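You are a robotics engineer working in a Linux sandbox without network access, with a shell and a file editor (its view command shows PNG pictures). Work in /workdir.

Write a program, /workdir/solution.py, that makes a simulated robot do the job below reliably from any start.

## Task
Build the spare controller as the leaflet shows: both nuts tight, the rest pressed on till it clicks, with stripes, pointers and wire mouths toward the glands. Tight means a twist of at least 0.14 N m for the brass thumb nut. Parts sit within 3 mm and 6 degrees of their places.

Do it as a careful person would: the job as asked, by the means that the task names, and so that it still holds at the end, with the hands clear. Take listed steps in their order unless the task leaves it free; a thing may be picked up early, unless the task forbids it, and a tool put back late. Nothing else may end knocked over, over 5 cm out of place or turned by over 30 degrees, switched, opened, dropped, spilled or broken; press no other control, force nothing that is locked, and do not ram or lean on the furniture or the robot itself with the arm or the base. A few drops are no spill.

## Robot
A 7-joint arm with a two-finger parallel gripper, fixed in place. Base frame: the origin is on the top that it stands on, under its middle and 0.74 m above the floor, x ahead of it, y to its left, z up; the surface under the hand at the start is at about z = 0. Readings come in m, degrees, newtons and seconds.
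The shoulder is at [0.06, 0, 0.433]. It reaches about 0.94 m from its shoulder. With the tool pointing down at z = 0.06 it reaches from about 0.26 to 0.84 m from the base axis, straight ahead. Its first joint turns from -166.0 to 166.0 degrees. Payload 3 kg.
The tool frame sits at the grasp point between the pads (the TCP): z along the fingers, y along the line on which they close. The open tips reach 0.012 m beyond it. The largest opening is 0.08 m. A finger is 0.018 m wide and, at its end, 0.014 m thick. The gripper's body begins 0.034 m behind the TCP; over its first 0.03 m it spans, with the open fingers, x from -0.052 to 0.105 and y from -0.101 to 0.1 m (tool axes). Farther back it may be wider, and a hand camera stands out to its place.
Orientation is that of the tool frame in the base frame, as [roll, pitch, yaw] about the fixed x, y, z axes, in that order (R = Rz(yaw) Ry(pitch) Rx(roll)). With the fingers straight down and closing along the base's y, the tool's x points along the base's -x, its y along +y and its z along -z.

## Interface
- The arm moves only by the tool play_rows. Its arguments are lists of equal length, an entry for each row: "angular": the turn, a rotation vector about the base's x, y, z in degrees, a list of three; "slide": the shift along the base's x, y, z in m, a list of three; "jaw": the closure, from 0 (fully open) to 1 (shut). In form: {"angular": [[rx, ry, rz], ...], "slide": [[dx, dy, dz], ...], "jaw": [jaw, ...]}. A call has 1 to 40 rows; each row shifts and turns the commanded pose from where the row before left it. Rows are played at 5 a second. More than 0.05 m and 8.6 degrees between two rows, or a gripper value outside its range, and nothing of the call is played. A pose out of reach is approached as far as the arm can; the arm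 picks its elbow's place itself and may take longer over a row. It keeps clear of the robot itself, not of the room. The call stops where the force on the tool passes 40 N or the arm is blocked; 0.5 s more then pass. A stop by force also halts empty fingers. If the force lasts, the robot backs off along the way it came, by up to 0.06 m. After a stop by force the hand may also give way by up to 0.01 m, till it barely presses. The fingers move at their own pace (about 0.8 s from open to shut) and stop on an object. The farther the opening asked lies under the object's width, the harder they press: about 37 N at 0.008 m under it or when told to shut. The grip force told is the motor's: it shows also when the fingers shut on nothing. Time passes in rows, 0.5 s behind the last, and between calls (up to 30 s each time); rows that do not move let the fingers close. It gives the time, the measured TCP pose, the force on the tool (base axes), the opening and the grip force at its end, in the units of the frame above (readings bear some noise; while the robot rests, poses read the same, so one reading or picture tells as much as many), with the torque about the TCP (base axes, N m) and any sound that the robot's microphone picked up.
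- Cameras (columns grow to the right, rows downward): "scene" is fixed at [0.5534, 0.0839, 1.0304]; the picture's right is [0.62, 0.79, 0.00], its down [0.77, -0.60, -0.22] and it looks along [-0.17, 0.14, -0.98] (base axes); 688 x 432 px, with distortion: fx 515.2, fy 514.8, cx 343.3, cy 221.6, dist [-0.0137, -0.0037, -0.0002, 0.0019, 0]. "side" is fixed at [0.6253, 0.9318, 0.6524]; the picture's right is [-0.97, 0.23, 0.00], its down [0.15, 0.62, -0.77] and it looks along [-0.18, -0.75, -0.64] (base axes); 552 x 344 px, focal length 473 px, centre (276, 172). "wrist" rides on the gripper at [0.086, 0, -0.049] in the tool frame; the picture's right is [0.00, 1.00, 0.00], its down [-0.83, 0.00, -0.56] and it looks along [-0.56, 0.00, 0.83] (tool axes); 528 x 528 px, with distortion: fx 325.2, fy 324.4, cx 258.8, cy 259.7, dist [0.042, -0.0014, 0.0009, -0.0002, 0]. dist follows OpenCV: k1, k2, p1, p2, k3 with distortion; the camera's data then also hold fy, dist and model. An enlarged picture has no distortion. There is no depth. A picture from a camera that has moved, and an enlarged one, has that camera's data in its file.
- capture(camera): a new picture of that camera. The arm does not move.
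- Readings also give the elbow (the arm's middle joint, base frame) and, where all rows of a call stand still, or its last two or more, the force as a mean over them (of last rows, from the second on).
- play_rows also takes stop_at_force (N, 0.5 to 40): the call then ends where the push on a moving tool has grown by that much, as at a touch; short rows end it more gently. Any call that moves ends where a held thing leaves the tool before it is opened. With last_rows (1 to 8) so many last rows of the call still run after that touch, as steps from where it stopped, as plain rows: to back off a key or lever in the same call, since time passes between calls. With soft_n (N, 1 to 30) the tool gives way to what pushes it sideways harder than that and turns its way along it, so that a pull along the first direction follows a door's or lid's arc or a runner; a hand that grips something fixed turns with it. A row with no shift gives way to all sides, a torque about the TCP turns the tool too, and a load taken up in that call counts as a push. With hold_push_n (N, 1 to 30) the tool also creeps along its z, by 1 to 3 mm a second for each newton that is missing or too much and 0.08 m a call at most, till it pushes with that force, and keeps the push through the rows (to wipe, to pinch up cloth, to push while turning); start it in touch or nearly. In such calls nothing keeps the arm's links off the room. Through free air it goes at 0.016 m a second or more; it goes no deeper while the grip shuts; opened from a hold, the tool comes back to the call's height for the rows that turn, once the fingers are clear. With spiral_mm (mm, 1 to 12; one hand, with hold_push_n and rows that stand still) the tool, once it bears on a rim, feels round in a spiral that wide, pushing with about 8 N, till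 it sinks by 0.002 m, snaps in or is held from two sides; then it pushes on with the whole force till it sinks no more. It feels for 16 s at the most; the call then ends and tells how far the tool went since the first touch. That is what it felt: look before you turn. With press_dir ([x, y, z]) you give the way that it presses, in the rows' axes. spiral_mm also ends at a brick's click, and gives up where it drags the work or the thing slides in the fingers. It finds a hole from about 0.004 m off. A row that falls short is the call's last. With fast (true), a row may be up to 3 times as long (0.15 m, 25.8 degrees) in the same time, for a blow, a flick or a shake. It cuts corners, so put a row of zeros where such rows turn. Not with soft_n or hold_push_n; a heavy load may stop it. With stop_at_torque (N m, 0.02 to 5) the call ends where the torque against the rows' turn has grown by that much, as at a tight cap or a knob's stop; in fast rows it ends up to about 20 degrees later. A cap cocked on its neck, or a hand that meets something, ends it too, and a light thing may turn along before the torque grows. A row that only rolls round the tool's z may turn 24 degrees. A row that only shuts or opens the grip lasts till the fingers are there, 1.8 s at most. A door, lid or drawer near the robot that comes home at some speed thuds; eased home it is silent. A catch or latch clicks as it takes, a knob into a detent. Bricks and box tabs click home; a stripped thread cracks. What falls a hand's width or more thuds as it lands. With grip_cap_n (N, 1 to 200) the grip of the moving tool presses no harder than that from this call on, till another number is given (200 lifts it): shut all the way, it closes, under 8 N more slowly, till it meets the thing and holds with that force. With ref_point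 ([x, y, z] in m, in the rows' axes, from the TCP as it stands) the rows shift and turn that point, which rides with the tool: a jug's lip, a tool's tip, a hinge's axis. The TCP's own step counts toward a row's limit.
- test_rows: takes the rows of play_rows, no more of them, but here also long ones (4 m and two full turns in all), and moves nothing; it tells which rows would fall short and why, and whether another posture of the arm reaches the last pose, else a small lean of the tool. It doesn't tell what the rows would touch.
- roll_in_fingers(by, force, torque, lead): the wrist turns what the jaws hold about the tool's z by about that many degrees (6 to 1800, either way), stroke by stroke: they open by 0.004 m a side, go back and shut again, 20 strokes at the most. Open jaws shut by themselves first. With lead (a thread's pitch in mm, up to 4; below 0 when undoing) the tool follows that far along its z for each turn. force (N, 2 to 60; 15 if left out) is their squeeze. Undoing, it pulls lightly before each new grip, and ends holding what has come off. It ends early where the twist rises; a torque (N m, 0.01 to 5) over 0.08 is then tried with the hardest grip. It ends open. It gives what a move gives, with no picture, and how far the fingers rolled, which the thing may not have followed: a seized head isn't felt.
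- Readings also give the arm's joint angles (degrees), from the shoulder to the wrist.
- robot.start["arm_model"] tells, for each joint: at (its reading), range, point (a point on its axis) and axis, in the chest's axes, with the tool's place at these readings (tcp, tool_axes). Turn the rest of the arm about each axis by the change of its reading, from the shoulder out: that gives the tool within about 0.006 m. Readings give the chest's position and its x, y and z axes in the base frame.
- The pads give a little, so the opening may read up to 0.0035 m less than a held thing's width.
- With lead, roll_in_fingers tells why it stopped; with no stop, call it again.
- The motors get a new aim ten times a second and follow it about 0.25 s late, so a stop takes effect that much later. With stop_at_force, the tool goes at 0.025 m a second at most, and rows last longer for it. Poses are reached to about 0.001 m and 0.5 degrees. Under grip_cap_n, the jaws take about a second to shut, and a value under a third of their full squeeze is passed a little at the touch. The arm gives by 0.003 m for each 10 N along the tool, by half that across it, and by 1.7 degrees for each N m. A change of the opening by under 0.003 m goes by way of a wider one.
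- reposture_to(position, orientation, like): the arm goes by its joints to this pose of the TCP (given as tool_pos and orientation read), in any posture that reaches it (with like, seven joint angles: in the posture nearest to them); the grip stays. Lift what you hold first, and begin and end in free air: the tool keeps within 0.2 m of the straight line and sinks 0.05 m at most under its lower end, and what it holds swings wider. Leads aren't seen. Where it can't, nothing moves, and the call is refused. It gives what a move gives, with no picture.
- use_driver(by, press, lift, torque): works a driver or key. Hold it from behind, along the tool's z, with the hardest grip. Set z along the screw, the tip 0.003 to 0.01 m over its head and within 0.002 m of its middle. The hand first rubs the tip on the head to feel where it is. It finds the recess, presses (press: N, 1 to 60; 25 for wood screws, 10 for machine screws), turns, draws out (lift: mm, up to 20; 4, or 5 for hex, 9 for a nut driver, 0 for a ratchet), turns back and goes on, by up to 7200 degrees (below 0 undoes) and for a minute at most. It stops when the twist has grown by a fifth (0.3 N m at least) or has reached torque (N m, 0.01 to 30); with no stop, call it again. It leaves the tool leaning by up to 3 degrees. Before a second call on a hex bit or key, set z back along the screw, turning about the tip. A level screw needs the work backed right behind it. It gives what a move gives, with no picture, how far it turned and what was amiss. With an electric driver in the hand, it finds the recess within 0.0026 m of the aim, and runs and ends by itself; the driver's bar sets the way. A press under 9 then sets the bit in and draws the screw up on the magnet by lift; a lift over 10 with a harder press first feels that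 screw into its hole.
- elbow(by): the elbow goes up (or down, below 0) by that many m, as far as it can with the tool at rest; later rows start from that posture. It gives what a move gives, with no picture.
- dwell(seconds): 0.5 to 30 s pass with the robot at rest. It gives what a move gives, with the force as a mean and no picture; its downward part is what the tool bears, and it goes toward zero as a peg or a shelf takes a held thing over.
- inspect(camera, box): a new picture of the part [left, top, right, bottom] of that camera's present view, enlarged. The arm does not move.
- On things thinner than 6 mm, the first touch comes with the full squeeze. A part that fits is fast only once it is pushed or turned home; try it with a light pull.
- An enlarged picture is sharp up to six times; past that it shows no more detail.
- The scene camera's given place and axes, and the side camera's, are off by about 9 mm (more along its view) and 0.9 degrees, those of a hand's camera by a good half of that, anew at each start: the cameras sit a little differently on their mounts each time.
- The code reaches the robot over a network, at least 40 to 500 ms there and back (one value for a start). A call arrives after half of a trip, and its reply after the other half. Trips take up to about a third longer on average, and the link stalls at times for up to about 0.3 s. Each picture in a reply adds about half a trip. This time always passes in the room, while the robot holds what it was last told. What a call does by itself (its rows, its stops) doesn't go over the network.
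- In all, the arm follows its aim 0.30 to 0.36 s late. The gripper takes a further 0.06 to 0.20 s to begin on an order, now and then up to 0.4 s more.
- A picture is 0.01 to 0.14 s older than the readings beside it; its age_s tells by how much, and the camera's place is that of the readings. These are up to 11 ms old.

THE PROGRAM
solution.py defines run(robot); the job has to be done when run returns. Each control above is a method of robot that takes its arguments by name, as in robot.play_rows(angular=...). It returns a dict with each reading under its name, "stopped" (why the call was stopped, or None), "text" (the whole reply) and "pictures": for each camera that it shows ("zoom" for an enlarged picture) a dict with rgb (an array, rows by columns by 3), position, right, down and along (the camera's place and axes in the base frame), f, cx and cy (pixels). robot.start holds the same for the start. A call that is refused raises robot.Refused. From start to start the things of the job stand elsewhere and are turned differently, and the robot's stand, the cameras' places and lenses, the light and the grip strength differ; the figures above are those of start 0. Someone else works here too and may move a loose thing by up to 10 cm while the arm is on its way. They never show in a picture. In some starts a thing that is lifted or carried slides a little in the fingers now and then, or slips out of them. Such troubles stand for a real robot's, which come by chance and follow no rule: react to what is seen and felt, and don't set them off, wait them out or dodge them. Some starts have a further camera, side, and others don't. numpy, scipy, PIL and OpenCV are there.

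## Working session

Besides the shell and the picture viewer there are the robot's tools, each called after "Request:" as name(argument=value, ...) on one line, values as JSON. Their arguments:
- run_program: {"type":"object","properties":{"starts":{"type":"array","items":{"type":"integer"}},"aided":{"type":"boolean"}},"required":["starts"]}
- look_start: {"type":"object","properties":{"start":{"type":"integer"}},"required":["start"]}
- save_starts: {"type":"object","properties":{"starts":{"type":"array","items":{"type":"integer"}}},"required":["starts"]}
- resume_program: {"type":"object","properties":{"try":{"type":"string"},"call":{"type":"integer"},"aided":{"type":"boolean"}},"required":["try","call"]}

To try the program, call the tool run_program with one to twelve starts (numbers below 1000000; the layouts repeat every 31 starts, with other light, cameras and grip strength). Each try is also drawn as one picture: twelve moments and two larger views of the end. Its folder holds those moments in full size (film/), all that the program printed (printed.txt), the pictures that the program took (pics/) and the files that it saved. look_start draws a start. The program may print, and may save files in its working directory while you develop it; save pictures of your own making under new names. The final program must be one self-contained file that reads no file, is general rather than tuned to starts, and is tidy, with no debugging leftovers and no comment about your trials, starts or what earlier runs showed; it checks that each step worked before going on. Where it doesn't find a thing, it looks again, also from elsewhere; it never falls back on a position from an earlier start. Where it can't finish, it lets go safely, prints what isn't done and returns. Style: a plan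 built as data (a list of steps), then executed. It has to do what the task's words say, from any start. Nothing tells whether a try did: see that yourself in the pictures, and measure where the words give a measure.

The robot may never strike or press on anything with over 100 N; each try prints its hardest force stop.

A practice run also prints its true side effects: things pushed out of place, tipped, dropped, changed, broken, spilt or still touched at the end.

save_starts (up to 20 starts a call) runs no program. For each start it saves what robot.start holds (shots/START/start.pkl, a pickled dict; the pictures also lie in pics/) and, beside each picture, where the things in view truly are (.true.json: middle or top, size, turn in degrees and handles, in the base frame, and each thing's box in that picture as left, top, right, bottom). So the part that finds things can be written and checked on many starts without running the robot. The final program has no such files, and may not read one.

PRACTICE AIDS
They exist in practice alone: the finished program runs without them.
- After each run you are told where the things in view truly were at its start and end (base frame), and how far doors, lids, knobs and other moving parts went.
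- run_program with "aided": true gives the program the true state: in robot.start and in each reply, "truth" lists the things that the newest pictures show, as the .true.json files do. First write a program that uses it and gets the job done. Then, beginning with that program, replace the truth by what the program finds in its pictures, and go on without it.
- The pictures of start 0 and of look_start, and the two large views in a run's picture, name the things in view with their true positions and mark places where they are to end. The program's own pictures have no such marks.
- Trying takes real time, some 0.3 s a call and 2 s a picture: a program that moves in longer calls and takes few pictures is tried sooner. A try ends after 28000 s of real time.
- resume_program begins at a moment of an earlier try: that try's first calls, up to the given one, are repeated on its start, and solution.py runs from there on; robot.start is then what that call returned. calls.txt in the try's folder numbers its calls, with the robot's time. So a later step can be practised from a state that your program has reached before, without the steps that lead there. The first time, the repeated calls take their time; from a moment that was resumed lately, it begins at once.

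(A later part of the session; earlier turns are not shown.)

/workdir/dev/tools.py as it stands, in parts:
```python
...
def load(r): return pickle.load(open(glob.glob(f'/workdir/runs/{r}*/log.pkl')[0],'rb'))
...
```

```bash
cd /workdir; for r in 0 32 33 34; do echo == $r; grep -E "^[0-9]+ [0-9]+ (enter|[0-9]+ \{'stop_at_force': 24|press_with_tips [0-9]+ \{)|>> (enter|sits)" runs/024_start$r/full.txt | grep -v come_down | sed -e "s/'stop_at_force': /s/" -e "s/'hold_push_n': 10, 'spiral_mm': 4, 'press_dir': \[0, 0, -1\]/SP/" -e "s/the force on the tool changed by as much as was asked/F/" -e 's/mean force: \[[^]]*\]//' | cut -c1-250; done | head -150
```

```text
== 0
159 419 enter 20 {s4} [548.8 214.2  42.6] F[-0.8, -0.3, 1.7] w17.5 stopped in row 20: F; the commanded pose now lies on the row's line, as far along as the tool got
>> enter circuit board True [ 0.9 -1.   0.5  0.1 -0.   0.1]
>> sits circuit board True [ 0.5 -0.1 -0.1 -0.1  0.   0.3] 0.44 2.18 err [-1.1 -0.7 -0.1] yaw 0 tilt 0/0 
186 486 enter 18 {s4} [626.2 242.8  46.5] F[-0.1, -0.2, 0.1] w17.6 stopped in row 12: F; the commanded pose now lies on the row's line, as far along as the tool got
>> enter thumb nut True [-0.1 -0.9  5.7 -0.1 -0.1 -0.1]
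>> sits thumb nut True [-0.5 -0.3  0.3  0.2 -0.   2.1] 0.48 1.57 err [-0.3 -0.3  0.6] yaw 0 tilt 0/0 
217 736 enter 18 {s4} [488.8 177.   46.3] F[-0.1, -0.8, 0.0] w17.8 stopped in row 11: F; the commanded pose now lies on the row's line, as far along as the tool got
>> enter thumb nut True [-0.4 -0.5  5.9 -0.   0.1 -0. ]
>> sits thumb nut True [-0.7 -0.5  0.5 -1.3 -0.4 -1. ] 0.44 1.69 err [-0.6 -1.2  1. ] yaw 0 tilt 1/0 
282 1126 enter 13 {s4} [597.1 217.8  64.1] F[0.5, 1.3, 1.1] w20.2 stopped in row 9: F; the commanded pose now lies on the row's line, as far along as the tool got
283 1143 enter 3 {SP} [588.5 227.6  54.8] F[-0.9, -0.4, 1.9] w20.2  | the tool went since the first touch: [-0.009, 0.0095, -0.009] | stopped in row 3: it sank and bears again, or is held from two sides; the commanded pose is now the measured one
>> enter capacitor True [-8.1  9.5 -3.4 -0.1  0.8 -0.1]
290 1159 press_with_tips 1 {'grip_cap_n': 200} [596.6 217.7 131.2] F[0.5, -0.2, 0.0] w0.0 
294 1171 press_with_tips 30 {s24} [599.8 218.9  70.3] F[-1.6, -0.4, 2.6] w0.0 stopped in row 30: F; the commanded pose now lies on the row's line, as far along as the tool got
>> sits capacitor False [-0.4  0.3 -0.3  0.3 -0.1 -3.9] 0.1 1.56 err [  7.1 -12.    2. ] yaw -4 tilt 0/39 
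422 1442 enter 13 {s4} [586.6 252.2  65.4] F[-1.1, 0.9, 0.9] w23.0 stopped in row 5: F; the commanded pose now lies on the row's line, as far along as the tool got
423 1460 enter 3 {SP} [587.1 249.9  59.7] F[-1.6, -4.9, 11.6] w23.0  | the tool went since the first touch: [0.001, -0.0033, -0.0039]
>> enter relay True [ 0.3 -0.6  4.1  0.3  0.1  0.1]
>> sits relay True [ 0.4 -0.1  0.4  0.3  0.3  0.5] 0.63 1.1 err [-0.5 -0.5  0.1] yaw 1 tilt 0/1 heard: snap
456 1542 enter 13 {s4} [525.9 184.7  61.9] F[0.2, 1.2, -1.0] w28.1 stopped in row 8: F; the commanded pose now lies on the row's line, as far along as the tool got
457 1549 enter 3 {SP} [524.5 183.5  60.1] F[-1.4, 1.3, 0.4] w28.1  | the tool went since the first touch: [-0.0015, -0.0013, -0.0015] | stopped in row 3: it sank and bears again, or is held from two sides; the commanded pose is now the measured one
>> enter fuse True [-1.1 -1.   4.4  1.1 -1.1  0.3]
>> sits fuse True [0.1 0.  0.1 0.6 0.6 0.1] 0.6 1.92 err [-0.7 -0.7 -0.1] yaw 0 tilt 1/1 heard: snap
487 1619 enter 13 {s4} [557.7 276.6  49.1] F[0.9, 0.8, 0.3] w15.5 stopped in row 10: F; the commanded pose now lies on the row's line, as far along as the tool got
488 1625 enter 3 {SP} [558.1 276.7  44.4] F[-0.7, 0.4, 0.2] w15.5  | the tool went since the first touch: [0.0003, 0.0001, -0.004] | heard: snap | stopped in row 3: it sank and bears again, or is held from two sides; the commanded pose is now the mea
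>> enter 2-way plug True [ 0.4  1.1  0.3  0.1  0.  -0. ]
>> sits 2-way plug True [ 0.3 -0.1  0.2 -0.2 -0.8 -0.5] 0.49 2.09 err [-1.2 -0.9 -0.1] yaw -0 tilt 1/1 heard: snap
511 1674 enter 13 {s4} [532.1 249.9  52.5] F[1.1, -0.1, 0.3] w13.0 stopped in row 8: F; the commanded pose now lies on the row's line, as far along as the tool got
512 1687 enter 3 {SP} [532.5 250.2  47.9] F[1.7, -0.7, 1.3] w13.0  | the tool went since the first touch: [0.0004, 0.0004, -0.0041] | heard: snap | stopped in row 3: it sank and bears again, or is held from two sides; the commanded pose is now the me
>> enter 3-way plug True [ 1.  -0.3  1.5 -0.5  0.5 -0.4]
>> sits 3-way plug True [ 0.2 -0.3  0.3 -0.1 -0.2  0.3] 0.51 2.17 err [-1.  -0.1  0. ] yaw 1 tilt 0/0 heard: snap
564 1809 enter 13 {s4} [500.6 218.2  56. ] F[2.1, -1.0, -0.8] w13.1 stopped in row 4: F; the commanded pose now lies on the row's line, as far along as the tool got
565 1817 enter 3 {SP} [501.8 218.4  52.3] F[-1.0, 1.0, 0.7] w13.1  | the tool went since the first touch: [0.001, 0.0, -0.0019] | stopped in row 3: it sank and bears again, or is held from two sides; the commanded pose is now the measured one
>> enter 4-way plug True [ 1.3 -0.9  4.4  0.6  1.2  0.3]
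>> sits 4-way plug True [ 0.2 -0.2  0.3  0.1  0.1  0.5] 0.52 2.19 err [-1.  -0.2  0. ] yaw 1 tilt 0/0 heard: snap
587 1866 enter 15 {s4} [524.3 140.8  41.5] F[1.9, -0.1, -1.5] w15.4 heard: snap | stopped in row 15: F; the commanded pose now lies on the row's line, as far along as the tool got
>> enter knob True [-0.  -1.1  0.7 -0.3 -0.1 -0.3]
>> sits knob False [-0.2 -0.4  0.4 -0.5 -0.1  4.3] 0.51 0.27 err [-0.7 -0.8  0.3] yaw 1 tilt 1/0 heard: snap
== 32
163 468 enter 20 {s4} [548.4 215.7  46.4] F[-0.3, 0.1, -0.5] w17.6 stopped in row 20: F; the commanded pose now lies on the row's line, as far along as the tool got
>> enter circuit board True [-0.4  0.5  1.  -0.1 -0.  -0. ]
>> sits circuit board True [-0.3  0.7  0.1 -0.1 -0.  -0.1] 0.39 2.15 err [-0.6  0.3  0.1] yaw -0 tilt 0/0 
211 593 enter 18 {s4} [626.2 240.9  46.6] F[0.8, -0.7, 0.3] w18.3 stopped in row 11: F; the commanded pose now lies on the row's line, as far along as the tool got
>> enter thumb nut True [-0.  -0.5  5.9 -0.2 -0.  -0. ]
>> sits thumb nut True [ 0.5 -1.   0.5 -0.1 -0.3 -0.4] 0.37 1.85 err [ 0.3 -0.4  1.1] yaw 0 tilt 0/0 
243 845 enter 18 {s4} [490.4 173.2  46.7] F[2.0, -2.2, 0.6] w17.7 stopped in row 11: F; the commanded pose now lies on the row's line, as far along as the tool got
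244 851 enter 3 {SP} [490.5 173.1  46.2] F[0.6, -1.0, 0.7] w17.7  | the tool went since the first touch: [0.0001, -0.0001, -0.0004] | stopped in row 3: it sank and bears again, or is held from two sides; the commanded pose is now the measured one
>> enter thumb nut True [ 1.2 -1.1  5.8  0.2  0.5 -0. ]
289 1234 enter 13 {s4} [596.4 218.2  54.2] F[0.1, 0.5, 0.3] w20.7 
>> enter capacitor True [ 0.3 -0.1 -1.3 -0.1 -0.2 -0.3]
298 1255 press_with_tips 1 {'grip_cap_n': 200} [595.9 218.2 131.5] F[-0.7, 0.7, 0.6] w0.0 
301 1267 press_with_tips 30 {s24} [596.4 218.8  59.5] F[-2.6, -0.7, 6.6] w0.0 
>> sits capacitor False [-0.3  0.3  1.4 -0.7 -1.4  1.3] 0.13 1.72 err [-10.5  -1.1   3.8] yaw -48 tilt 2/90 
591 1974 enter 13 {s4} [587.3 250.5  54.1] F[0.5, 0.5, 0.1] w23.6 stopped in row 7: F; the commanded pose now lies on the row's line, as far along as the tool got
592 1988 enter 3 {SP} [588.6 249.4  48.7] F[0.9, 0.1, 0.5] w23.6  | the tool went since the first touch: [0.001, -0.0016, -0.005] | heard: snap | stopped in row 3: it sank and bears again, or is held from two sides; the commanded pose is now the meas
>> enter relay True [ 2.  -1.2  1.4 -0.1 -0.1 -0.1]
>> sits relay True [0.4 0.4 1.2 0.1 0.3 0.4] 0.51 1.41 err [-0.7 -0.2  1.1] yaw 0 tilt 0/0 heard: snap
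623 2071 enter 13 {s4} [514.6 195.   61.5] F[-0.9, 0.4, -0.3] w28.2 stopped in row 7: F; the commanded pose now lies on the row's line, as far along as the tool got
624 2085 enter 3 {SP} [514.3 196.   55.3] F[0.5, 0.1, 0.3] w28.2  | the tool went since the first touch: [-0.0004, 0.0008, -0.0058] | heard: snap | stopped in row 3: it sank and bears again, or is held from two sides; the commanded pose is now the me
>> enter fuse True [-0.7  0.9  0.7 -0.4 -0.1 -1.5]
>> sits fuse True [ 0.3 -0.2  0.5 -1.5 -0.7  0.4] 0.5 1.15 err [-0.3 -0.6  0.4] yaw 0 tilt 2/1 heard: snap
646 2138 enter 13 {s4} [558.6 277.2  53.5] F[-0.6, 0.1, -0.2] w15.3 stopped in row 10: F; the commanded pose now lies on the row's line, as far along as the tool got
647 2143 enter 3 {SP} [558.5 277.2  48.1] F[0.7, 0.1, 0.5] w15.3  | the tool went since the first touch: [-0.0003, -0.0002, -0.0052] | heard: snap | stopped in row 3: it sank and bears again, or is held from two sides; the commanded pose is now the m
>> enter 2-way plug True [ 0.1  1.2  0.3 -0.6  0.4  0.3]
>> sits 2-way plug True [ 0.7  0.2  0.4 -0.5 -0.7  0.5] 0.49 2.15 err [ 0.1 -0.7  0.2] yaw 0 tilt 1/1 heard: snap
671 2198 enter 13 {s4} [530.6 250.2  52. ] F[1.7, 1.3, -0.7] w13.1 stopped in row 8: F; the commanded pose now lies on the row's line, as far along as the tool got
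672 2210 enter 3 {SP} [530.9 250.5  47.1] F[1.3, -0.5, 0.3] w13.1  | the tool went since the first touch: [0.0, 0.0, -0.0042] | heard: snap | stopped in row 3: it sank and bears again, or is held from two sides; the commanded pose is now the measured
>> enter 3-way plug True [ 0.5  0.3  1.7 -0.5 -0.3 -0.4]
>> sits 3-way plug True [0.5 0.2 0.1 0.1 0.2 0.1] 0.46 2.13 err [ 0.  -0.6 -0. ] yaw 0 tilt 0/0 heard: snap
695 2262 enter 13 {s4} [499.7 219.3  53.2] F[0.9, 0.7, -1.4] w13.4 stopped in row 7: F; the commanded pose now lies on the row's line, as far along as the tool got
696 2270 enter 3 {SP} [499.8 220.2  51.3] F[0.0, -0.5, -0.1] w13.4  | the tool went since the first touch: [0.0002, 0.0007, -0.0015] | stopped in row 3: it sank and bears again, or is held from two sides; the commanded pose is now the measured one
>> enter 4-way plug True [ 0.2  0.8  4.8 -0.9  0.2 -0.4]
>> sits 4-way plug True [ 0.5  0.   0.6 -0.1  0.  -0.1] 0.49 2.21 err [-0.2 -0.8  0.5] yaw -0 tilt 0/0 heard: snap
720 2329 enter 15 {s4} [526.7 144.   49.5] F[1.4, -2.0, -0.2] w14.8 stopped in row 6: F; the commanded pose now lies on the row's line, as far along as the tool got
721 2332 enter 3 {SP} [526.7 142.9  41.1] F[1.0, -0.8, 0.3] w14.8  | the tool went since the first touch: [0.0002, -0.0012, -0.0084] | heard: snap | stopped in row 3: it sank and bears again, or is held from two sides; the commanded pose is now the m
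>> enter knob True [ 1.3 -1.5  1.7 -0.1 -0.1  0.1]
>> sits knob True [ 0.7 -0.   0.7  0.2 -0.4  1.2] 0.49 0.58 err [ 0.3 -0.4  0.7] yaw 0 tilt 0/0 heard: snap
744 2393 enter 15 {s4} [544.8 165.4  40.4] F[0.5, -1.1, -0.7] w15.1 heard: snap | stopped in row 13: F; the commanded pose now lies on the row's line, as far along as the tool got
>> enter knob True [-0.6 -0.7  1.4 -0.2  0.1  0.2]
>> sits knob False [ 0.2 -0.2  0.5 -0.7 -0.1  2.9] 0.47 -0.44 err [-0.5  0.1  0.5] yaw 2 tilt 1/0 heard: snap
== 33
167 470 enter 20 {s4} [409.  287.4  54.8] F[0.2, -2.1, 0.7] w17.8 stopped in row 4: F; the commanded pose now lies on the row's line, as far along as the tool got
168 473 enter 3 {SP} [409.3 286.8  40.8] F[0.3, -0.3, 0.7] w17.8  | the tool went since the first touch: [-0.0001, -0.0001, -0.0132] | stopped in row 3: it sank and bears again, or is held from two sides; the commanded pose is now the measured one
>> enter circuit board True [-0.3  0.5  0.7  0.2 -0.4 -0.1]
>> sits circuit board True [ 0.4  0.6  0.1  0.1 -0.1  0. ] 0.41 2.17 err [0.9 0.4 0.1] yaw -0 tilt 0/0 
199 552 enter 18 {s4} [485.2 272.3  51.8] F[0.1, -0.8, 1.0] w17.6 stopped in row 7: F; the commanded pose now lies on the row's line, as far along as the tool got
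200 554 enter 3 {SP} [484.7 271.3  45.9] F[0.3, 0.8, 0.6] w17.5  | the tool went since the first touch: [-0.0006, -0.001, -0.0057] | stopped in row 3: it sank and bears again, or is held from two sides; the commanded pose is now the measured one
>> enter thumb nut True [-1.3 -0.8  5.5 -0.2 -0.2 -0.1]
>> sits thumb nut True [-0.5 -0.2  0.5  0.3 -0.2  2.5] 0.42 1.8 err [0.4 1.1 1.3] yaw 0 tilt 1/0 
234 846 enter 18 {s4} [336.1 322.9  52. ] F[-0.8, 0.6, 0.6] w17.7 stopped in row 5: F; the commanded pose now lies on the row's line, as far along as the tool got
235 850 enter 3 {SP} [335.2 321.5  45.7] F[-0.8, -0.7, 0.5] w17.8  | the tool went since the first touch: [-0.0009, -0.0015, -0.0065] | stopped in row 3: it sank and bears again, or is held from two sides; the commanded pose is now the measured one
>> enter thumb nut True [-1.5 -0.7  6.3 -0.1  0.  -0.3]
494 1684 enter 13 {s4} [406.6 315.2  59.9] F[0.3, -0.4, 0.1] w20.7 stopped in row 6: F; the commanded pose now lies on the row's line, as far along as the tool got
495 1702 enter 3 {SP} [406.  316.6  59.5] F[-2.4, 2.2, 6.0] w20.7  | the tool went since the first touch: [-0.0008, 0.0012, -0.0001]
>> enter capacitor False [-0.8  1.5  7.5  0.1  0.   1.3]
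501 1713 enter 13 {s4} [407.7 314.8  59.5] F[0.1, 0.6, 0.7] w20.7 stopped in row 5: F; the commanded pose now lies on the row's line, as far along as the tool got
502 1730 enter 3 {SP} [413.3 306.3  53.4] F[-0.6, 0.0, 1.3] w20.7  | the tool went since the first touch: [0.0057, -0.0084, -0.0059] | stopped in row 3: it sank and bears again, or is held from two sides; the commanded pose is now the measured one
>> enter capacitor True [ 6.3 -8.6  1.9  0.1 -0.1 -1.9]
512 1758 press_with_tips 1 {'grip_cap_n': 200} [407.7 317.2 131.5] F[-0.3, -1.3, 0.1] w0.1 
516 1770 press_with_tips 30 {s24} [408.4 322.3  72.6] F[0.9, 0.9, 2.5] w0.1 stopped in row 26: F; the commanded pose now lies on the row's line, as far along as the tool got
>> sits capacitor False [ 1.1  0.3  0.4 -1.4 -2.2 -9.6] 0.09 0.83 err [-8.5 14.9  0.9] yaw -32 tilt 3/3 
799 2427 enter 13 {s4} [360.  292.3  50.6] F[0.2, 0.9, 1.0] w23.5 stopped in row 5: F; the commanded pose now lies on the row's line, as far along as the tool got
800 2437 enter 3 {SP} [358.3 291.2  46.5] F[-0.3, 0.3, 0.7] w23.5  | the tool went since the first touch: [-0.0017, -0.0014, -0.004] | stopped in row 3: it sank and bears again, or is held from two sides; the commanded pose is now the measured one
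>> enter relay True [-1.3 -1.7  4.2 -0.3  0.9  0. ]
>> sits relay True [-0.6 -1.6  0.6 -0.1  0.4  0.2] 0.59 1.9 err [0.4 0.8 0.4] yaw 0 tilt 0/1 heard: snap
986 2887 enter 13 {s4} [361.  255.9  60.5] F[0.4, -1.3, 0.3] w14.9 stopped in row 5: F; the commanded pose now lies on the row's line, as far along as the tool got
987 2895 enter 3 {SP} [361.3 256.   54.1] F[0.0, 0.1, 0.3] w14.9  | the tool went since the first touch: [0.0001, 0.0, -0.006] | heard: snap | stopped in row 3: it sank and bears again, or is held from two sides; the commanded pose is now the measure
>> enter 2-way plug True [-0.3  0.6  1.6 -0.4  1.1  0.2]
>> sits 2-way plug False [-0.7 -1.   1.4 -6.7  0.3  0.2] 0.54 2.07 err [0.2 1.  1.1] yaw 0 tilt 7/7 heard: snap
1104 3170 enter 13 {s4} [362.1 247.9  52.3] F[0.1, 0.6, 1.3] w15.1 stopped in row 6: F; the commanded pose now lies on the row's line, as far along as the tool got
1105 3180 enter 3 {SP} [359.4 246.9  45.6] F[1.4, 0.2, -0.7] w15.1  | the tool went since the first touch: [-0.0013, 0.0, -0.005] | heard: snap | stopped in row 3: it sank and bears again, or is held from two sides; the commanded pose is now the meas
>> enter 2-way plug True [-2.1 -1.4  1.2 -0.1 -0.2 -0.1]
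>> sits 2-way plug True [-0.4 -1.4  0.3 -0.6 -0.1  0.2] 0.49 2.05 err [0.5 1.1 0.1] yaw 0 tilt 1/0 heard: popheard: snap
1170 3341 enter 13 {s4} [400.2 243.2  51.7] F[-0.6, 0.2, -0.7] w22.4 
>> enter 3-way plug True [ 0.7 -0.1  0.1 -0.1  0.2  0.4]
1178 3362 press_with_tips 1 {'grip_cap_n': 200} [398.7 251.4 117.3] F[-0.3, 0.1, 0.9] w0.0 
1181 3373 press_with_tips 30 {s24} [399.  253.4  47.3] F[0.3, 3.1, 0.8] w0.0 stopped in row 29: F; the commanded pose now lies on the row's line, as far along as the tool got
>> sits 3-way plug False [ 0.  -0.2 -0.3 -1.9 -0.   0.2] 0.15 2.16 err [-1.1 15.4 -0.5] yaw 0 tilt 2/118 
1511 4172 enter 13 {s4} [442.9 248.5  51.4] F[0.5, -1.9, 0.2] w13.0 stopped in row 4: F; the commanded pose now lies on the row's line, as far along as the tool got
1512 4184 enter 3 {SP} [443.6 248.4  47. ] F[-1.5, -1.3, 1.2] w13.0  | the tool went since the first touch: [-0.0001, 0.0, -0.0023] | stopped in row 3: it sank and bears again, or is held from two sides; the commanded pose is now the measured one
>> enter 4-way plug True [ 0.  -1.2  3.9 -0.1  0.1  0. ]
>> sits 4-way plug True [-0.3 -0.8  0.4 -2.3 -0.2 -0. ] 0.48 2.09 err [0.6 0.7 0.4] yaw -0 tilt 2/2 heard: snap
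1541 4245 enter 15 {s4} [479.8 322.3  52.6] F[1.7, 0.1, 0.0] w14.6 stopped in row 6: F; the commanded pose now lies on the row's line, as far along as the tool got
1542 4251 enter 3 {SP} [477.4 319.7  42.1] F[0.9, -0.2, 1.1] w14.6  | the tool went since the first touch: [-0.0024, -0.0026, -0.0102] | heard: snap | stopped in row 3: it sank and bears again, or is held from two sides; the commanded pose is now the
>> enter knob True [-1.9 -1.5  0.5 -0.4  0.2  0.3]
>> sits knob True [-0.6 -1.5  0.4  0.3  0.1  1.2] 0.45 0.94 err [0.4 0.7 0.7] yaw 0 tilt 0/0 heard: snap
1567 4309 enter 15 {s4} [441.8 317.9  50.3] F[-0.7, -0.5, 1.0] w15.2 stopped in row 4: F; the commanded pose now lies on the row's line, as far along as the tool got
1568 4314 enter 3 {SP} [441.5 315.5  39.9] F[-0.3, 1.7, 0.7] w15.2  | the tool went since the first touch: [-0.0006, -0.0027, -0.01] | heard: snap | stopped in row 3: it sank and bears again, or is held from two sides; the commanded pose is now the m
>> enter knob True [-0.6 -2.3  0.5  0.3  0.   0.1]
>> sits knob True [-0.8 -1.2 -0.   0.6  0.1  2.1] 0.49 0.77 err [0.2 1.1 0.2] yaw 1 tilt 1/0 heard: snap
== 34
426 1063 enter 13 {s4} [116.6 393.9  45.2] F[0.8, 0.3, 0.2] w27.7 stopped in row 7: F; the commanded pose now lies on the row's line, as far along as the tool got
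427 1070 enter 3 {SP} [114.3 395.6  39.2] F[0.5, -0.4, 3.1] w27.7  | the tool went since the first touch: [-0.0026, 0.0014, -0.0052] | heard: snap | stopped in row 3: it sank and bears again, or is held from two sides; the commanded pose is now the m
>> enter fuse True [-2.6  1.7  0.3 -0.6 -0.1 -1. ]
>> sits fuse False [-2.2  0.7 -1.  -0.7 -0.5 -1. ] 0.46 1.99 err [ 0.7  0.4 -1.2] yaw -0 tilt 1/1 heard: snap
461 1137 enter 13 {s4} [115.7 386.7  39.3] F[-0.2, -0.5, -0.9] w8.2 
>> enter fuse True [-0.1  0.  -0.1 -0.1  0.1 -0.2]
468 1148 press_with_tips 1 {'grip_cap_n': 200} [118.  386.5 103.7] F[0.2, 0.0, 0.2] w0.1 
470 1157 press_with_tips 30 {s24} [116.2 387.   43.3] F[-1.1, -0.6, 0.3] w0.1 stopped in row 24: F; the commanded pose now lies on the row's line, as far along as the tool got
>> sits fuse True [-0.2  0.1 -0.5  0.1  0.1  0. ] 0.59 2.01 err [-0.3  0.7 -0.7] yaw -0 tilt 0/0 
```

```bash
cd /workdir; grep -n -B8 -A6 "passed 40\|40 N\|limit" runs/024_start34/full.txt | cut -c1-260 | head -60; for r in 0 32 33 34; do echo $r $(grep -c "go elbow" runs/024_start$r/full.txt) $(grep -v elbow runs/024_start$r/full.txt | grep -c "out of reach") $(grep -c "/go [0-9]" runs/024_start$r/full.txt); done; grep -h -v elbow runs/024_start*/full.txt | grep "out of reach" | cut -c1-330 | head -20
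```

```text
335-369 931 pick/go 22  [257.4 380.  107.3] F[0.2, 0.4, 0.1] w28.9 out of reach, approached as far as the arm can: row 16 (row 16: joint 3, 7 at its end (1 is at the shoulder); short by 0.02 m and 6.0 degrees)
336-370 932 pick/go elbow {'by': 0.3} [257.4 379.9 107.2] F[-0.4, -0.3, 1.0] w28.9 out of reach, approached as far as the arm can: row 1
337-371 933 pick 1 {'grip_cap_n': 200} [257.4 379.9 107.2] F[0.0, -0.5, -0.2] w34.1 mean force: [-0.08, 0.04, -0.18]
338->> confirm capacitor True [ 0.4 -0.4  0.   0.  -0.  -0.1] 0.45 1.31 err [ 0.4 -0.2 -1.1] yaw 0 tilt 90/90
339-373 935 pick/come_down 9 {'stop_at_force': 5} [258.1 381.6  98.3] F[-0.7, 0.1, 0.0] w34.1 out of reach, approached as far as the arm can: row 4 (row 4: joint 3, 7 at its end (1 is at the shoulder); short by 0.005 m and 1.0 degrees)
340-374 937 recover/go 5  [257.7 380.8 161.5] F[-0.1, -0.1, -0.3] w34.1 
341-375 943 recover/go 25  [332.7 483.5 368.6] F[0.5, -0.3, -0.8] w34.1 mean force: [0.18, 0.02, 0.03]
342-376 944 recover/go elbow {'by': 0.3} [332.9 483.3 368.2] F[-1.1, 0.0, 0.9] w34.1 out of reach, approached as far as the arm can: row 1
343:378 947 recover/go 23  [299.9 597.8 426.3] F[0.3, -0.9, 0.1] w34.1 stopped in row 9: the force on the tool passed its limit at 40 N (the readings are from after the stop); the commanded pose is now the measured one
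344->> GIVEN UP both capacitors
345-379 950 recover/go 10  [299.7 596.9 565.3] F[-0.8, 0.2, -0.1] w34.1 
346-380 955 recover/go 20  [334.1 501.1 316.3] F[-0.6, 0.4, -0.9] w34.1 mean force: [0.57, 0.49, -0.02]
347-381 956 recover/go elbow {'by': 0.3} [334.1 501.  316.5] F[0.0, -0.5, 0.1] w34.1 out of reach, approached as far as the arm can: row 1
348-383 961 recover/go 19  [202.4 563.7 315.8] F[0.9, 0.2, -0.3] w34.1 mean force: [-0.35, 0.42, 0.35]
349-384 962 recover/go elbow {'by': 0.3} [202.5 563.7 315.8] F[-0.5, -0.1, 0.1] w34.1 out of reach, approached as far as the arm can: row 1
0 56 0 307
32 79 0 404
33 115 2 576
34 69 3 382
338 1299 recover/study/go 36  [184.7 163.5 155.4] F[0.1, -0.5, 0.2] w0.0 out of reach, approached as far as the arm can: row 32 (row 32: the arm would meet the robot's body; short by 0.008 m and 2.0 degrees)
654 2093 recover/study/go 36  [186.7 163.3 153.7] F[0.0, -0.5, 0.5] w0.1 out of reach, approached as far as the arm can: row 32 (row 32: the arm would meet the robot's body; short by 0.008 m and 2.0 degrees)
365 917 recover/go 14  [-124.   385.7  291.2] F[-0.1, -0.9, 0.2] w28.9 out of reach, approached as far as the arm can: row 8 (row 8: the arm would meet the robot's body; short by 0.015 m and 5.0 degrees)
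369 931 pick/go 22  [257.4 380.  107.3] F[0.2, 0.4, 0.1] w28.9 out of reach, approached as far as the arm can: row 16 (row 16: joint 3, 7 at its end (1 is at the shoulder); short by 0.02 m and 6.0 degrees)
373 935 pick/come_down 9 {'stop_at_force': 5} [258.1 381.6  98.3] F[-0.7, 0.1, 0.0] w34.1 out of reach, approached as far as the arm can: row 4 (row 4: joint 3, 7 at its end (1 is at the shoulder); short by 0.005 m and 1.0 degrees)
```

```bash
cd /workdir; head -30 runs/024_start34/calls.txt | cut -c1-200; ls runs/024_start34 runs/024_start34/film; python3 - <<'E'
import pickle,numpy as np
D=pickle.load(open('/workdir/shots/0/start.pkl','rb'))
print(D['arm_model']); print(D['text'][-900:])
E
```

```text
1 5.8 s play_rows
2 7.1 s elbow
3 7.2 s capture
4 10.0 s play_rows
5 10.1 s capture
6 13.0 s play_rows
7 13.1 s capture
8 15.9 s play_rows
9 16.1 s capture
10 23.5 s play_rows
11 23.6 s capture
12 26.4 s play_rows
13 26.5 s capture
14 29.3 s play_rows
15 30.6 s elbow
16 30.7 s capture
17 33.5 s play_rows
18 34.8 s elbow
19 34.9 s capture
20 50.3 s play_rows
21 51.5 s elbow
22 51.6 s capture
23 56.0 s play_rows
24 57.6 s elbow
25 57.7 s capture
26 61.3 s play_rows
27 61.4 s capture
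28 65.3 s play_rows
29 65.4 s capture
30 68.6 s play_rows
runs/024_start34:
calls.txt
film
film.png
full.txt
log.pkl
pics
printed.txt
solution.py
states.pkl

runs/024_start34/film:
00_0s.png
01_61s.png
02_137s.png
03_294s.png
04_468s.png
05_731s.png
06_1010s.png
07_1254s.png
08_1548s.png
09_2121s.png
10_2619s.png
11_3152s.png
{'at': [30.2, 3.24, 0.91, 134.49, -0.08, 42.27, 31.18], 'range': [[-164.0, 164.0], [-99.0, 99.0], [-164.0, 164.0], [6.0, 174.0], [-164.0, 164.0], [-33.0, 179.0], [-209.0, 119.0]], 'point': [[0.06, 0.0, 0.0], [0.06, 0.0, 0.0], [0.0755, 0.009, 0.3155], [0.146, 0.0515, 0.3109], [0.4193, 0.2167, 0.0822], [0.4193, 0.2167, 0.0822], [0.4946, 0.2622, -0.0248]], 'axis': [[0.0, 0.0, 1.0], [-0.503, 0.8643, 0.0], [0.0489, 0.0285, 0.9984], [-0.5166, 0.8562, 0.0009], [0.5755, 0.348, -0.74], [-0.5175, 0.8557, 0.0], [0.0, 0.0, -1.0]], 'slides': [False, False, False, False, False, False, False], 'tcp': [0.4946, 0.2622, -0.1248], 'tool_axes': [[-1.0, 0.0003, 0.0], [0.0003, 1.0, 0.0], [0.0, 0.0, -1.0]]}
t: 0.0
tool_pos: [0.4945, 0.2621, 0.308]
orientation: [-180.0, 0.0, -180.0]
contact_force: [0.3, -0.5, 0.3]
ft_torque: [-0.02, 0.0, 0.0]
gripper_width: 0.08
grasp_force: 0.1
joint angles: [30.2, 3.2, 0.9, 134.5, -0.1, 42.3, 31.2]
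elbow: [0.1472, 0.0518, 0.7444]
chest position: [-0.0, -0.0002, 0.433]
chest axes: [[1.0, -0.0002, 0.0], [0.0002, 1.0, 0.0], [0.0, 0.0, 1.0]]
```

```bash
cd /workdir/dev; export OMP_NUM_THREADS=1; cat g1.py; time python3 g1.py 024_start0 024_start32 024_start33 024_start34 020_start74 021_start75 021_start76 021_start77 021_start81 021_start86 2>&1 | cut -c1-170
```

```text
from e import *
import resource
SEATS={CAPACITOR:[(-36,33,10),(-4,33,10)],RELAY:[(-52,-2,10)],FUSE:[(38,0,10)],PLUGS[2]:[(-50,-36,10)],PLUGS[3]:[(-12,-36,10)],PLUGS[4]:[(32,-36,10)],KNOB:[(34,34,10.5),(66,34,10.5)],NUT:[(-72,36,2),(72,-14,2)]}
def show(g,t0,extra=''):
    t=g.thing; s=f"{t.kind.name:13} r{np.hypot(*t.centre[:2]):4.0f} z{t.centre[2]:3.0f} t{angle(t.pose[:3,2],Z):3.0f} cost {g.cost:5.1f}"
    if g.cost<np.inf:
        T=t.pose@inverse(g.hold.pose); s+=f" lean{g.hold.lean:4.0f} tilt{angle(-T[:3,2],Z):3.0f} w{g.hold.width:3.0f} bite{g.hold.bite:4.1f} gap{g.spare} {'swivel' if g.swivel else ''}"
    print(s,extra,f"{time.time()-t0:.1f}s")
for r in sys.argv[1:]:
    D=load(r); S=scene_of(D); P=Planner(S); print('==',r)
    for t in S.of(*PARTS): S.bench.forget(t.centre,t.kind.shape.radius+12)
    for t in S.of(*PARTS):
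        c=apply(inverse(S.case.pose),t.centre)
        if abs(c[0])<96 and abs(c[1])<65:
            t0=time.time(); g=P.grasp_for(t,ways_round(t.kind,[])); show(g,t0,'clear')
            S.things.remove(t)
            if g.cost<np.inf: t.pose=P.resting_place(g.hold)@g.hold.pose; print('   to',t.centre.round(),angle(t.pose[:3,2],Z).round()); S.things.append(t)
    B=S.case.pose@shift(0,0,16)
    for kind,seats in [(BOARD,[(0,0,0)]),(NUT,SEATS[NUT])]+[(k,v) for k,v in SEATS.items() if k is not NUT]:
        seats=[B@shift(s) for s in seats]
        for t in S.of(kind)[:len(seats)]:
            t0=time.time(); g=P.grasp_for(t,ways_round(kind,seats)); ex=''; k=0; S.things.remove(t)
            if g.cost<np.inf:
                h=g.hold
                if g.swivel:
                    p=P.swivel_path(h); ex+='nopath ' if p is None else f"at {apply(inverse(S.case.pose),p[-1][:3,3]).round()[:2]} "; h=h.swivelled(h.lean)
                c=P.choices(h,ways_round(kind,seats)); ex+=str([round(float(x.min(initial=99)),1) for x in c]); k=c[0].argmin()*len(seats)//c[0].size
            show(g,t0,ex); t.pose=seats.pop(k); S.things.append(t)
print(resource.getrusage(0).ru_maxrss//1000,'MB',len(FINGER_POINTS),len(PALM_POINTS))
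== 024_start0
3-way plug    r 592 z 24 t  0 cost   0.0 lean  -0 tilt  0 w 24 bite 8.8 gap6.0  clear 0.6s
   to [338. 438.  16.] 0.0
circuit board r 665 z 13 t  0 cost   0.0 lean  -0 tilt  0 w 18 bite 8.8 gap6.0  [0.0, 99.0, 12.0] 1.0s
thumb nut     r 759 z 10 t  0 cost   1.4 lean   0 tilt  0 w 19 bite 7.3 gap6.0  [0.7, 99.0, 12.0] 2.2s
thumb nut     r 528 z 10 t  0 cost   1.4 lean  -0 tilt  0 w 19 bite 7.3 gap6.0  [0.7, 99.0, 12.0] 1.9s
capacitor     r 365 z 11 t 90 cost   3.0 lean  90 tilt  1 w 22 bite 5.9 gap6.0 swivel at [100. -40.] [0.0, 5.0, 22.5] 1.9s
capacitor     r 403 z 11 t 90 cost   3.7 lean  90 tilt  4 w 22 bite 8.8 gap6.0 swivel at [107. -40.] [0.7, 5.1, 22.5] 1.9s
relay         r 445 z  9 t 90 cost   3.0 lean  90 tilt  0 w 24 bite 8.8 gap6.0 swivel at [101. -40.] [0.1, 5.5, 22.5] 2.4s
fuse          r 357 z  5 t 90 cost   6.8 lean  90 tilt  0 w 29 bite 7.3 gap6.0 swivel at [ 97. -40.] [3.5, 6.7, 22.5] 1.8s
2-way plug    r 258 z 16 t  0 cost   4.7 lean  45 tilt 45 w 16 bite 8.8 gap6.0 swivel at [ 72. -75.] [0.1, 99.0, 12.0] 1.5s
3-way plug    r 553 z 16 t  0 cost   0.0 lean   0 tilt  0 w 14 bite 8.8 gap6.0  [0.0, 99.0, 12.0] 2.2s
4-way plug    r 464 z 16 t  0 cost  12.0 lean   0 tilt  0 w 31 bite 8.8 gap6.0  [99.0, 99.0, 12.0] 0.9s
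knob          r 673 z  9 t  0 cost   0.2 lean  -0 tilt  0 w 16 bite 7.5 gap6.0  [0.1, 99.0, 12.0] 1.3s
knob          r 537 z  9 t  0 cost   0.2 lean  -0 tilt  0 w 16 bite 7.5 gap6.0  [0.2, 99.0, 12.0] 1.8s
== 024_start32
3-way plug    r 535 z 25 t  0 cost   0.0 lean   0 tilt  0 w 24 bite 7.3 gap6.0  clear 0.6s
   to [318. 433.  16.] 0.0
circuit board r 800 z 13 t  0 cost   0.0 lean  -0 tilt  0 w 18 bite 8.8 gap6.0  [0.0, 99.0, 12.0] 1.1s
thumb nut     r 752 z  9 t  0 cost   1.3 lean  -0 tilt  0 w 19 bite 7.5 gap6.0  [0.8, 99.0, 12.0] 2.9s
thumb nut     r 445 z 10 t  0 cost   1.4 lean   0 tilt  0 w 19 bite 7.3 gap6.0  [0.7, 99.0, 12.0] 2.1s
capacitor     r 256 z 12 t 90 cost   inf  0.3s
capacitor     r 363 z 11 t 90 cost   2.8 lean  90 tilt  7 w 22 bite 7.3 gap6.0 swivel at [105. -40.] [0.1, 5.1, 22.5] 1.8s
relay         r 517 z  9 t 90 cost   2.0 lean  90 tilt  0 w 24 bite 8.8 gap6.0 swivel at [101. -40.] [0.0, 5.4, 22.5] 1.4s
fuse          r 352 z  5 t 90 cost   7.5 lean  90 tilt  0 w 29 bite 7.3 gap6.0 swivel at [ 96. -40.] [3.8, 6.9, 22.5] 1.3s
2-way plug    r 435 z 16 t  0 cost   0.0 lean  -0 tilt  0 w 16 bite 7.3 gap6.0  [0.0, 99.0, 12.0] 1.6s
3-way plug    r 537 z 16 t  0 cost   1.0 lean  -0 tilt  0 w 24 bite 7.3 gap6.0  [1.0, 99.0, 12.0] 2.1s
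4-way plug    r 437 z 16 t  0 cost   0.0 lean  -0 tilt  0 w 14 bite 7.3 gap6.0  [0.0, 99.0, 12.0] 1.6s
knob          r 831 z  9 t  0 cost   0.4 lean   0 tilt  0 w 16 bite 7.5 gap6.0  [0.2, 99.0, 12.0] 2.2s
knob          r 666 z 10 t  0 cost   0.2 lean   0 tilt  0 w 16 bite 7.5 gap6.0  [0.2, 99.0, 12.0] 2.9s
== 024_start33
capacitor     r 555 z 19 t 90 cost   1.6 lean  90 tilt  8 w 22 bite 4.4 gap6.0  clear 1.2s
   to [449. -25.  11.] 90.0
circuit board r 497 z 13 t  0 cost   0.0 lean  -0 tilt  0 w 18 bite 8.8 gap6.0  [0.0, 99.0, 12.0] 1.6s
thumb nut     r 645 z  9 t  0 cost   1.4 lean  -0 tilt  0 w 19 bite 7.3 gap6.0  [0.7, 99.0, 12.0] 2.5s
thumb nut     r 595 z  9 t  0 cost   1.4 lean  -0 tilt  0 w 19 bite 7.3 gap6.0  [0.7, 99.0, 12.0] 2.7s
capacitor     r 785 z 12 t 90 cost   3.7 lean  90 tilt  0 w 22 bite 8.8 gap6.0 swivel at [-101.    0.] [1.8, 5.0, 22.5] 2.7s
capacitor     r 450 z 11 t 90 cost   7.0 lean  90 tilt  0 w 22 bite 8.8 gap6.0 swivel at [-102.  -40.] [99.0, 5.0, 22.5] 2.7s
relay         r 600 z  9 t 90 cost   2.2 lean  90 tilt  0 w 24 bite 8.8 gap6.0 swivel at [-73. -70.] [0.1, 5.1, 22.5] 2.2s
fuse          r 292 z  5 t 90 cost   inf  0.2s
2-way plug    r 821 z 16 t  0 cost  10.5 lean  45 tilt 45 w 16 bite 4.4 gap6.0 swivel at [-100.   40.] [1.9, 99.0, 12.0] 1.6s
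3-way plug    r 643 z  7 t 90 cost  12.2 lean 105 tilt 15 w 24 bite 3.0 gap4.0 swivel nopath [4.8, 99.0, 12.0] 1.0s
4-way plug    r 671 z 16 t  0 cost   0.0 lean  -0 tilt  0 w 14 bite 7.3 gap6.0  [0.0, 99.0, 12.0] 1.2s
knob          r 440 z  9 t  0 cost   0.2 lean  -0 tilt  0 w 16 bite 7.5 gap6.0  [0.2, 99.0, 12.0] 1.7s
knob          r 431 z  9 t  0 cost   0.2 lean   0 tilt  0 w 16 bite 7.5 gap6.0  [0.2, 99.0, 12.0] 2.0s
== 024_start34
capacitor     r 565 z 19 t 90 cost   inf clear 0.9s
2-way plug    r 519 z 24 t  0 cost   0.0 lean  -0 tilt  0 w 16 bite 7.3 gap6.0  clear 0.7s
   to [178. 533.  16.] 0.0
circuit board r 417 z 13 t  0 cost   0.0 lean  -0 tilt  0 w 18 bite 8.8 gap6.0  [0.0, 99.0, 12.0] 1.4s
thumb nut     r 567 z  9 t  0 cost   1.4 lean  -0 tilt  0 w 19 bite 7.3 gap6.0  [0.7, 99.0, 12.0] 2.7s
thumb nut     r 485 z  9 t  0 cost   1.4 lean   0 tilt  0 w 19 bite 7.3 gap6.0  [0.7, 99.0, 12.0] 3.1s
capacitor     r 377 z 10 t 90 cost   4.8 lean  90 tilt  5 w 22 bite 7.3 gap6.0 swivel at [-102.  -40.] [0.8, 5.0, 22.5] 2.5s
relay         r 805 z 11 t 90 cost   inf  0.2s
fuse          r 671 z  4 t 90 cost   6.8 lean  90 tilt  0 w 29 bite 7.3 gap6.0 swivel at [ 72. -66.] [4.0, 7.0, 22.5] 1.6s
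2-way plug    r 562 z 16 t  0 cost   0.0 lean   0 tilt  0 w 16 bite 7.3 gap6.0  [0.0, 99.0, 12.0] 1.2s
3-way plug    r 596 z 16 t  0 cost   2.5 lean   0 tilt  0 w 14 bite 7.3 gap6.0  [1.3, 99.0, 12.0] 1.0s
4-way plug    r 412 z 16 t  0 cost   0.1 lean  -0 tilt  0 w 14 bite 7.3 gap6.0  [0.0, 99.0, 12.0] 1.6s
knob          r 603 z  9 t  0 cost   1.4 lean   0 tilt  0 w 16 bite 7.3 gap6.0  [0.7, 99.0, 12.0] 1.9s
knob          r 556 z  9 t  0 cost   0.2 lean   0 tilt  0 w 16 bite 7.5 gap6.0  [0.2, 99.0, 12.0] 1.7s
== 020_start74
capacitor     r 585 z 32 t 10 cost   0.6 lean  -0 tilt 10 w 22 bite 7.5 gap6.0  clear 4.7s
   to [534.  13.  21.] 45.0
fuse          r 496 z 12 t 90 cost   1.5 lean -90 tilt  0 w 29 bite 5.9 gap6.0  clear 0.4s
   to [432.  82.   5.] 90.0
4-way plug    r 519 z 24 t  0 cost   1.0 lean   0 tilt  0 w 14 bite 4.4 gap6.0  clear 0.7s
   to [583. 172.  16.] 0.0
circuit board r 340 z 13 t  0 cost   1.9 lean   0 tilt  0 w 32 bite 8.8 gap6.0  [0.1, 99.0, 12.0] 1.3s
thumb nut     r 458 z  9 t  0 cost   1.4 lean   0 tilt  0 w 19 bite 7.5 gap6.0  [0.8, 99.0, 12.0] 3.9s
thumb nut     r 566 z  9 t  0 cost   1.4 lean   0 tilt  0 w 19 bite 7.3 gap6.0  [0.7, 99.0, 12.0] 2.5s
capacitor     r 350 z 10 t 90 cost   4.8 lean  90 tilt  5 w 22 bite 7.3 gap6.0 swivel at [-101.   40.] [1.8, 5.1, 22.5] 1.9s
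capacitor     r 535 z 21 t 45 cost   2.0 lean  45 tilt  0 w 22 bite 8.8 gap6.0 swivel at [-105.   -0.] [0.0, 5.0, 22.5] 3.1s
relay         r 503 z  9 t 90 cost   2.3 lean  90 tilt  0 w 24 bite 8.8 gap6.0 swivel at [-73. -69.] [0.2, 5.2, 22.5] 1.7s
fuse          r 440 z  5 t 90 cost   6.7 lean  90 tilt  0 w 29 bite 7.3 gap6.0 swivel at [ 72. -69.] [3.9, 7.0, 22.5] 1.4s
2-way plug    r 460 z 16 t  0 cost   0.0 lean  -0 tilt  0 w 16 bite 7.3 gap6.0  [0.0, 99.0, 12.0] 1.1s
3-way plug    r 843 z 16 t  0 cost   2.7 lean  -0 tilt  0 w 14 bite 7.3 gap6.0  [1.3, 99.0, 12.0] 1.3s
4-way plug    r 608 z 16 t  0 cost   0.0 lean   0 tilt  0 w 14 bite 7.3 gap6.0  [0.0, 99.0, 12.0] 1.7s
knob          r 455 z  9 t  0 cost   0.2 lean  -0 tilt  0 w 16 bite 7.5 gap6.0  [0.2, 99.0, 12.0] 1.6s
knob          r 530 z  9 t  0 cost   0.2 lean   0 tilt  0 w 16 bite 8.8 gap6.0  [0.2, 99.0, 12.0] 1.2s
== 021_start75
capacitor     r 648 z 20 t 90 cost   inf clear 0.5s
circuit board r 819 z 13 t  0 cost   0.0 lean  -0 tilt  0 w 18 bite 8.8 gap6.0  [0.0, 99.0, 12.0] 1.0s
thumb nut     r 663 z  9 t  0 cost   1.4 lean   0 tilt  0 w 19 bite 7.3 gap6.0  [0.7, 99.0, 12.0] 3.0s
thumb nut     r 570 z  9 t  0 cost   1.3 lean   0 tilt  0 w 19 bite 7.5 gap6.0  [0.8, 99.0, 12.0] 2.2s
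capacitor     r 461 z 11 t 90 cost   2.0 lean  90 tilt  0 w 22 bite 8.8 gap6.0 swivel at [101. -40.] [0.0, 5.0, 22.5] 2.8s
relay         r 578 z  9 t 90 cost   4.8 lean  90 tilt  0 w 24 bite 5.9 gap6.0 swivel at [-73. -63.] [0.8, 5.9, 22.5] 1.3s
fuse          r 553 z  4 t 90 cost   inf  0.1s
2-way plug    r 291 z 15 t  0 cost   4.2 lean  30 tilt 30 w 16 bite 7.5 gap6.0 swivel at [106.   0.] [0.1, 99.0, 12.0] 1.4s
3-way plug    r 399 z 16 t  0 cost   0.2 lean   0 tilt  0 w 14 bite 8.8 gap6.0  [0.0, 99.0, 12.0] 1.3s
4-way plug    r 483 z 16 t  0 cost   2.0 lean  -0 tilt  0 w 14 bite 8.8 gap6.0  [1.0, 99.0, 12.0] 1.6s
knob          r 535 z  9 t  0 cost   0.2 lean   0 tilt  0 w 16 bite 7.5 gap6.0  [0.2, 99.0, 12.0] 3.0s
knob          r 333 z  7 t 87 cost  22.1 lean  87 tilt  1 w 16 bite 2.9 gap2.3  [99.0, 99.0, 15.2] 0.7s
== 021_start76
4-way plug    r 506 z 24 t  0 cost   0.0 lean   0 tilt  0 w 31 bite 8.8 gap6.0  clear 0.8s
   to [ 427. -352.   16.] 0.0
circuit board r 242 z 13 t  0 cost  16.8 lean  45 tilt 45 w 18 bite 8.8 gap6.0  [99.0, 99.0, 13.5] 0.8s
thumb nut     r 335 z  9 t  0 cost   2.3 lean   0 tilt  0 w 19 bite 7.3 gap6.0  [0.7, 99.0, 12.0] 3.8s
thumb nut     r 535 z 10 t  0 cost   1.4 lean   0 tilt  0 w 19 bite 7.3 gap6.0  [0.7, 99.0, 12.0] 3.4s
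capacitor     r 603 z 11 t 90 cost   2.5 lean  90 tilt  5 w 22 bite 8.8 gap6.0 swivel at [ 72. -70.] [0.1, 5.1, 22.5] 2.9s
capacitor     r 778 z 11 t 90 cost   3.7 lean 105 tilt 16 w 22 bite 7.3 gap6.0 swivel at [-106.    0.] [0.2, 99.0, 22.5] 2.0s
relay         r 590 z  9 t 90 cost   7.9 lean  60 tilt 30 w 24 bite 7.5 gap4.0 swivel at [-93.  40.] [1.0, 6.0, 22.5] 2.0s
fuse          r 842 z  5 t 90 cost   inf  0.3s
2-way plug    r 538 z 16 t  0 cost   0.3 lean  -0 tilt  0 w 16 bite 8.8 gap6.0  [0.3, 99.0, 12.0] 1.8s
3-way plug    r 341 z 16 t  0 cost   1.2 lean  -0 tilt  0 w 14 bite 8.8 gap6.0  [0.2, 99.0, 12.0] 1.6s
4-way plug    r 553 z 16 t  0 cost   0.0 lean  -0 tilt  0 w 14 bite 8.8 gap6.0  [0.0, 99.0, 12.0] 1.7s
knob          r 379 z  9 t  0 cost   0.6 lean   0 tilt  0 w 16 bite 8.8 gap6.0  [0.2, 99.0, 12.0] 2.9s
knob          r 465 z  9 t  0 cost   0.2 lean  -0 tilt  0 w 16 bite 7.5 gap6.0  [0.2, 99.0, 12.0] 2.7s
== 021_start77
fuse          r 577 z 13 t 90 cost   1.5 lean -90 tilt  0 w 29 bite 5.9 gap6.0  clear 0.5s
   to [427. 335.   5.] 90.0
circuit board r 741 z 13 t  0 cost   0.0 lean   0 tilt  0 w 18 bite 8.8 gap6.0  [0.0, 99.0, 12.0] 1.5s
thumb nut     r 790 z 10 t  0 cost   1.4 lean  -0 tilt  0 w 19 bite 7.3 gap6.0  [0.7, 99.0, 12.0] 4.2s
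thumb nut     r 270 z 10 t  0 cost   5.6 lean  15 tilt 15 w 19 bite 7.3 gap6.0  [2.8, 99.0, 12.5] 3.1s
capacitor     r 648 z 11 t 90 cost   2.0 lean  90 tilt  0 w 22 bite 8.8 gap6.0 swivel at [102. -40.] [0.0, 5.0, 22.5] 2.5s
capacitor     r 465 z 11 t 90 cost   7.0 lean  90 tilt  0 w 22 bite 8.8 gap6.0 swivel at [101. -40.] [99.0, 5.0, 22.5] 2.4s
relay         r 394 z  9 t 90 cost   4.3 lean  90 tilt  0 w 24 bite 8.8 gap4.0 swivel at [101. -40.] [0.1, 5.1, 22.5] 2.5s
fuse          r 543 z  5 t 90 cost   6.7 lean  90 tilt  0 w 29 bite 7.3 gap6.0 swivel at [ 97. -40.] [3.9, 7.4, 22.5] 2.1s
2-way plug    r 228 z 16 t  0 cost   7.3 lean  45 tilt 45 w 14 bite 8.8 gap6.0 swivel at [106.   0.] [2.3, 99.0, 12.0] 1.9s
3-way plug    r 530 z 16 t  0 cost   1.0 lean  -0 tilt  0 w 24 bite 7.3 gap6.0  [1.0, 99.0, 12.0] 1.5s
knob          r 808 z  9 t  0 cost   0.2 lean  -0 tilt  0 w 16 bite 7.5 gap6.0  [0.2, 99.0, 12.0] 3.2s
knob          r 351 z 10 t 89 cost   inf  0.6s
== 021_start81
circuit board r 282 z 13 t  0 cost   6.9 lean -15 tilt 15 w 32 bite 7.5 gap6.0  [3.6, 99.0, 12.5] 1.4s
thumb nut     r 393 z  9 t  0 cost   1.5 lean  -0 tilt  0 w 19 bite 7.3 gap6.0  [0.7, 99.0, 12.0] 4.1s
thumb nut     r 531 z  9 t  0 cost   1.4 lean   0 tilt  0 w 19 bite 7.3 gap6.0  [0.7, 99.0, 12.0] 2.8s
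capacitor     r 531 z 11 t 90 cost   2.6 lean  90 tilt  3 w 22 bite 8.8 gap6.0 swivel at [ 72. -69.] [0.1, 5.1, 22.5] 3.5s
capacitor     r 630 z 11 t 90 cost   7.0 lean  90 tilt  0 w 22 bite 8.8 gap6.0 swivel at [ 72. -70.] [99.0, 5.0, 22.5] 2.8s
relay         r 839 z  9 t 90 cost   4.0 lean 105 tilt 15 w 24 bite 8.8 gap6.0 swivel nopath [0.5, 5.5, 22.5] 2.1s
fuse          r 460 z  4 t 90 cost   6.7 lean  90 tilt  0 w 29 bite 7.3 gap6.0 swivel at [ 72. -66.] [3.9, 7.0, 22.5] 1.9s
2-way plug    r 581 z 16 t  0 cost   6.6 lean   0 tilt  0 w 14 bite 2.9 gap6.0  [3.9, 99.0, 12.0] 1.2s
3-way plug    r 645 z 16 t  0 cost   0.0 lean   0 tilt  0 w 14 bite 8.8 gap6.0  [0.0, 99.0, 12.0] 2.2s
4-way plug    r 804 z 15 t  0 cost   inf  0.5s
knob          r 393 z  9 t  0 cost   0.2 lean   0 tilt  0 w 16 bite 8.8 gap6.0  [0.2, 99.0, 12.0] 3.6s
knob          r 359 z  9 t  0 cost   0.8 lean  -0 tilt  0 w 16 bite 7.5 gap6.0  [0.2, 99.0, 12.0] 2.6s
== 021_start86
3-way plug    r 581 z 24 t  0 cost   0.0 lean  -0 tilt  0 w 14 bite 7.3 gap6.0  clear 0.9s
   to [393. 398.  16.] 0.0
circuit board r 798 z 13 t  0 cost   0.0 lean   0 tilt  0 w 18 bite 8.8 gap6.0  [0.0, 99.0, 12.0] 1.5s
thumb nut     r 544 z  9 t  0 cost   1.4 lean  -0 tilt  0 w 19 bite 7.3 gap6.0  [0.7, 99.0, 12.0] 4.2s
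thumb nut     r 612 z 10 t  0 cost   1.4 lean   0 tilt  0 w 19 bite 7.3 gap6.0  [0.7, 99.0, 12.0] 3.9s
capacitor     r 446 z 11 t 90 cost   2.1 lean  90 tilt  1 w 22 bite 8.8 gap6.0 swivel at [101. -40.] [0.0, 5.0, 22.5] 3.0s
capacitor     r 551 z 12 t 90 cost   inf  0.6s
relay         r 642 z  9 t 90 cost   7.7 lean 105 tilt 15 w 24 bite 3.0 gap6.0 swivel at [ 96. -40.] [0.5, 5.7, 22.5] 1.9s
fuse          r 363 z  4 t 90 cost   7.3 lean  90 tilt  0 w 29 bite 7.3 gap6.0 swivel at [ 99. -40.] [3.9, 7.2, 22.5] 2.1s
2-way plug    r 324 z 16 t  0 cost   2.1 lean  -0 tilt  0 w 16 bite 7.3 gap6.0  [0.0, 99.0, 12.0] 1.7s
3-way plug    r 559 z 16 t  0 cost   0.0 lean   0 tilt  0 w 14 bite 7.3 gap6.0  [0.0, 99.0, 12.0] 1.9s
4-way plug    r 352 z 16 t  0 cost   0.9 lean   0 tilt  0 w 14 bite 7.3 gap6.0  [0.0, 99.0, 12.0] 1.7s
knob          r 643 z  9 t  0 cost   0.2 lean   0 tilt  0 w 16 bite 7.5 gap6.0  [0.2, 99.0, 12.0] 3.3s
knob          r 744 z  9 t  0 cost   0.5 lean  -0 tilt  0 w 16 bite 8.8 gap6.0  [0.4, 99.0, 12.0] 2.2s
717 MB 301 829
real	4m55.575s
user	4m46.634s
sys	0m3.727s
```

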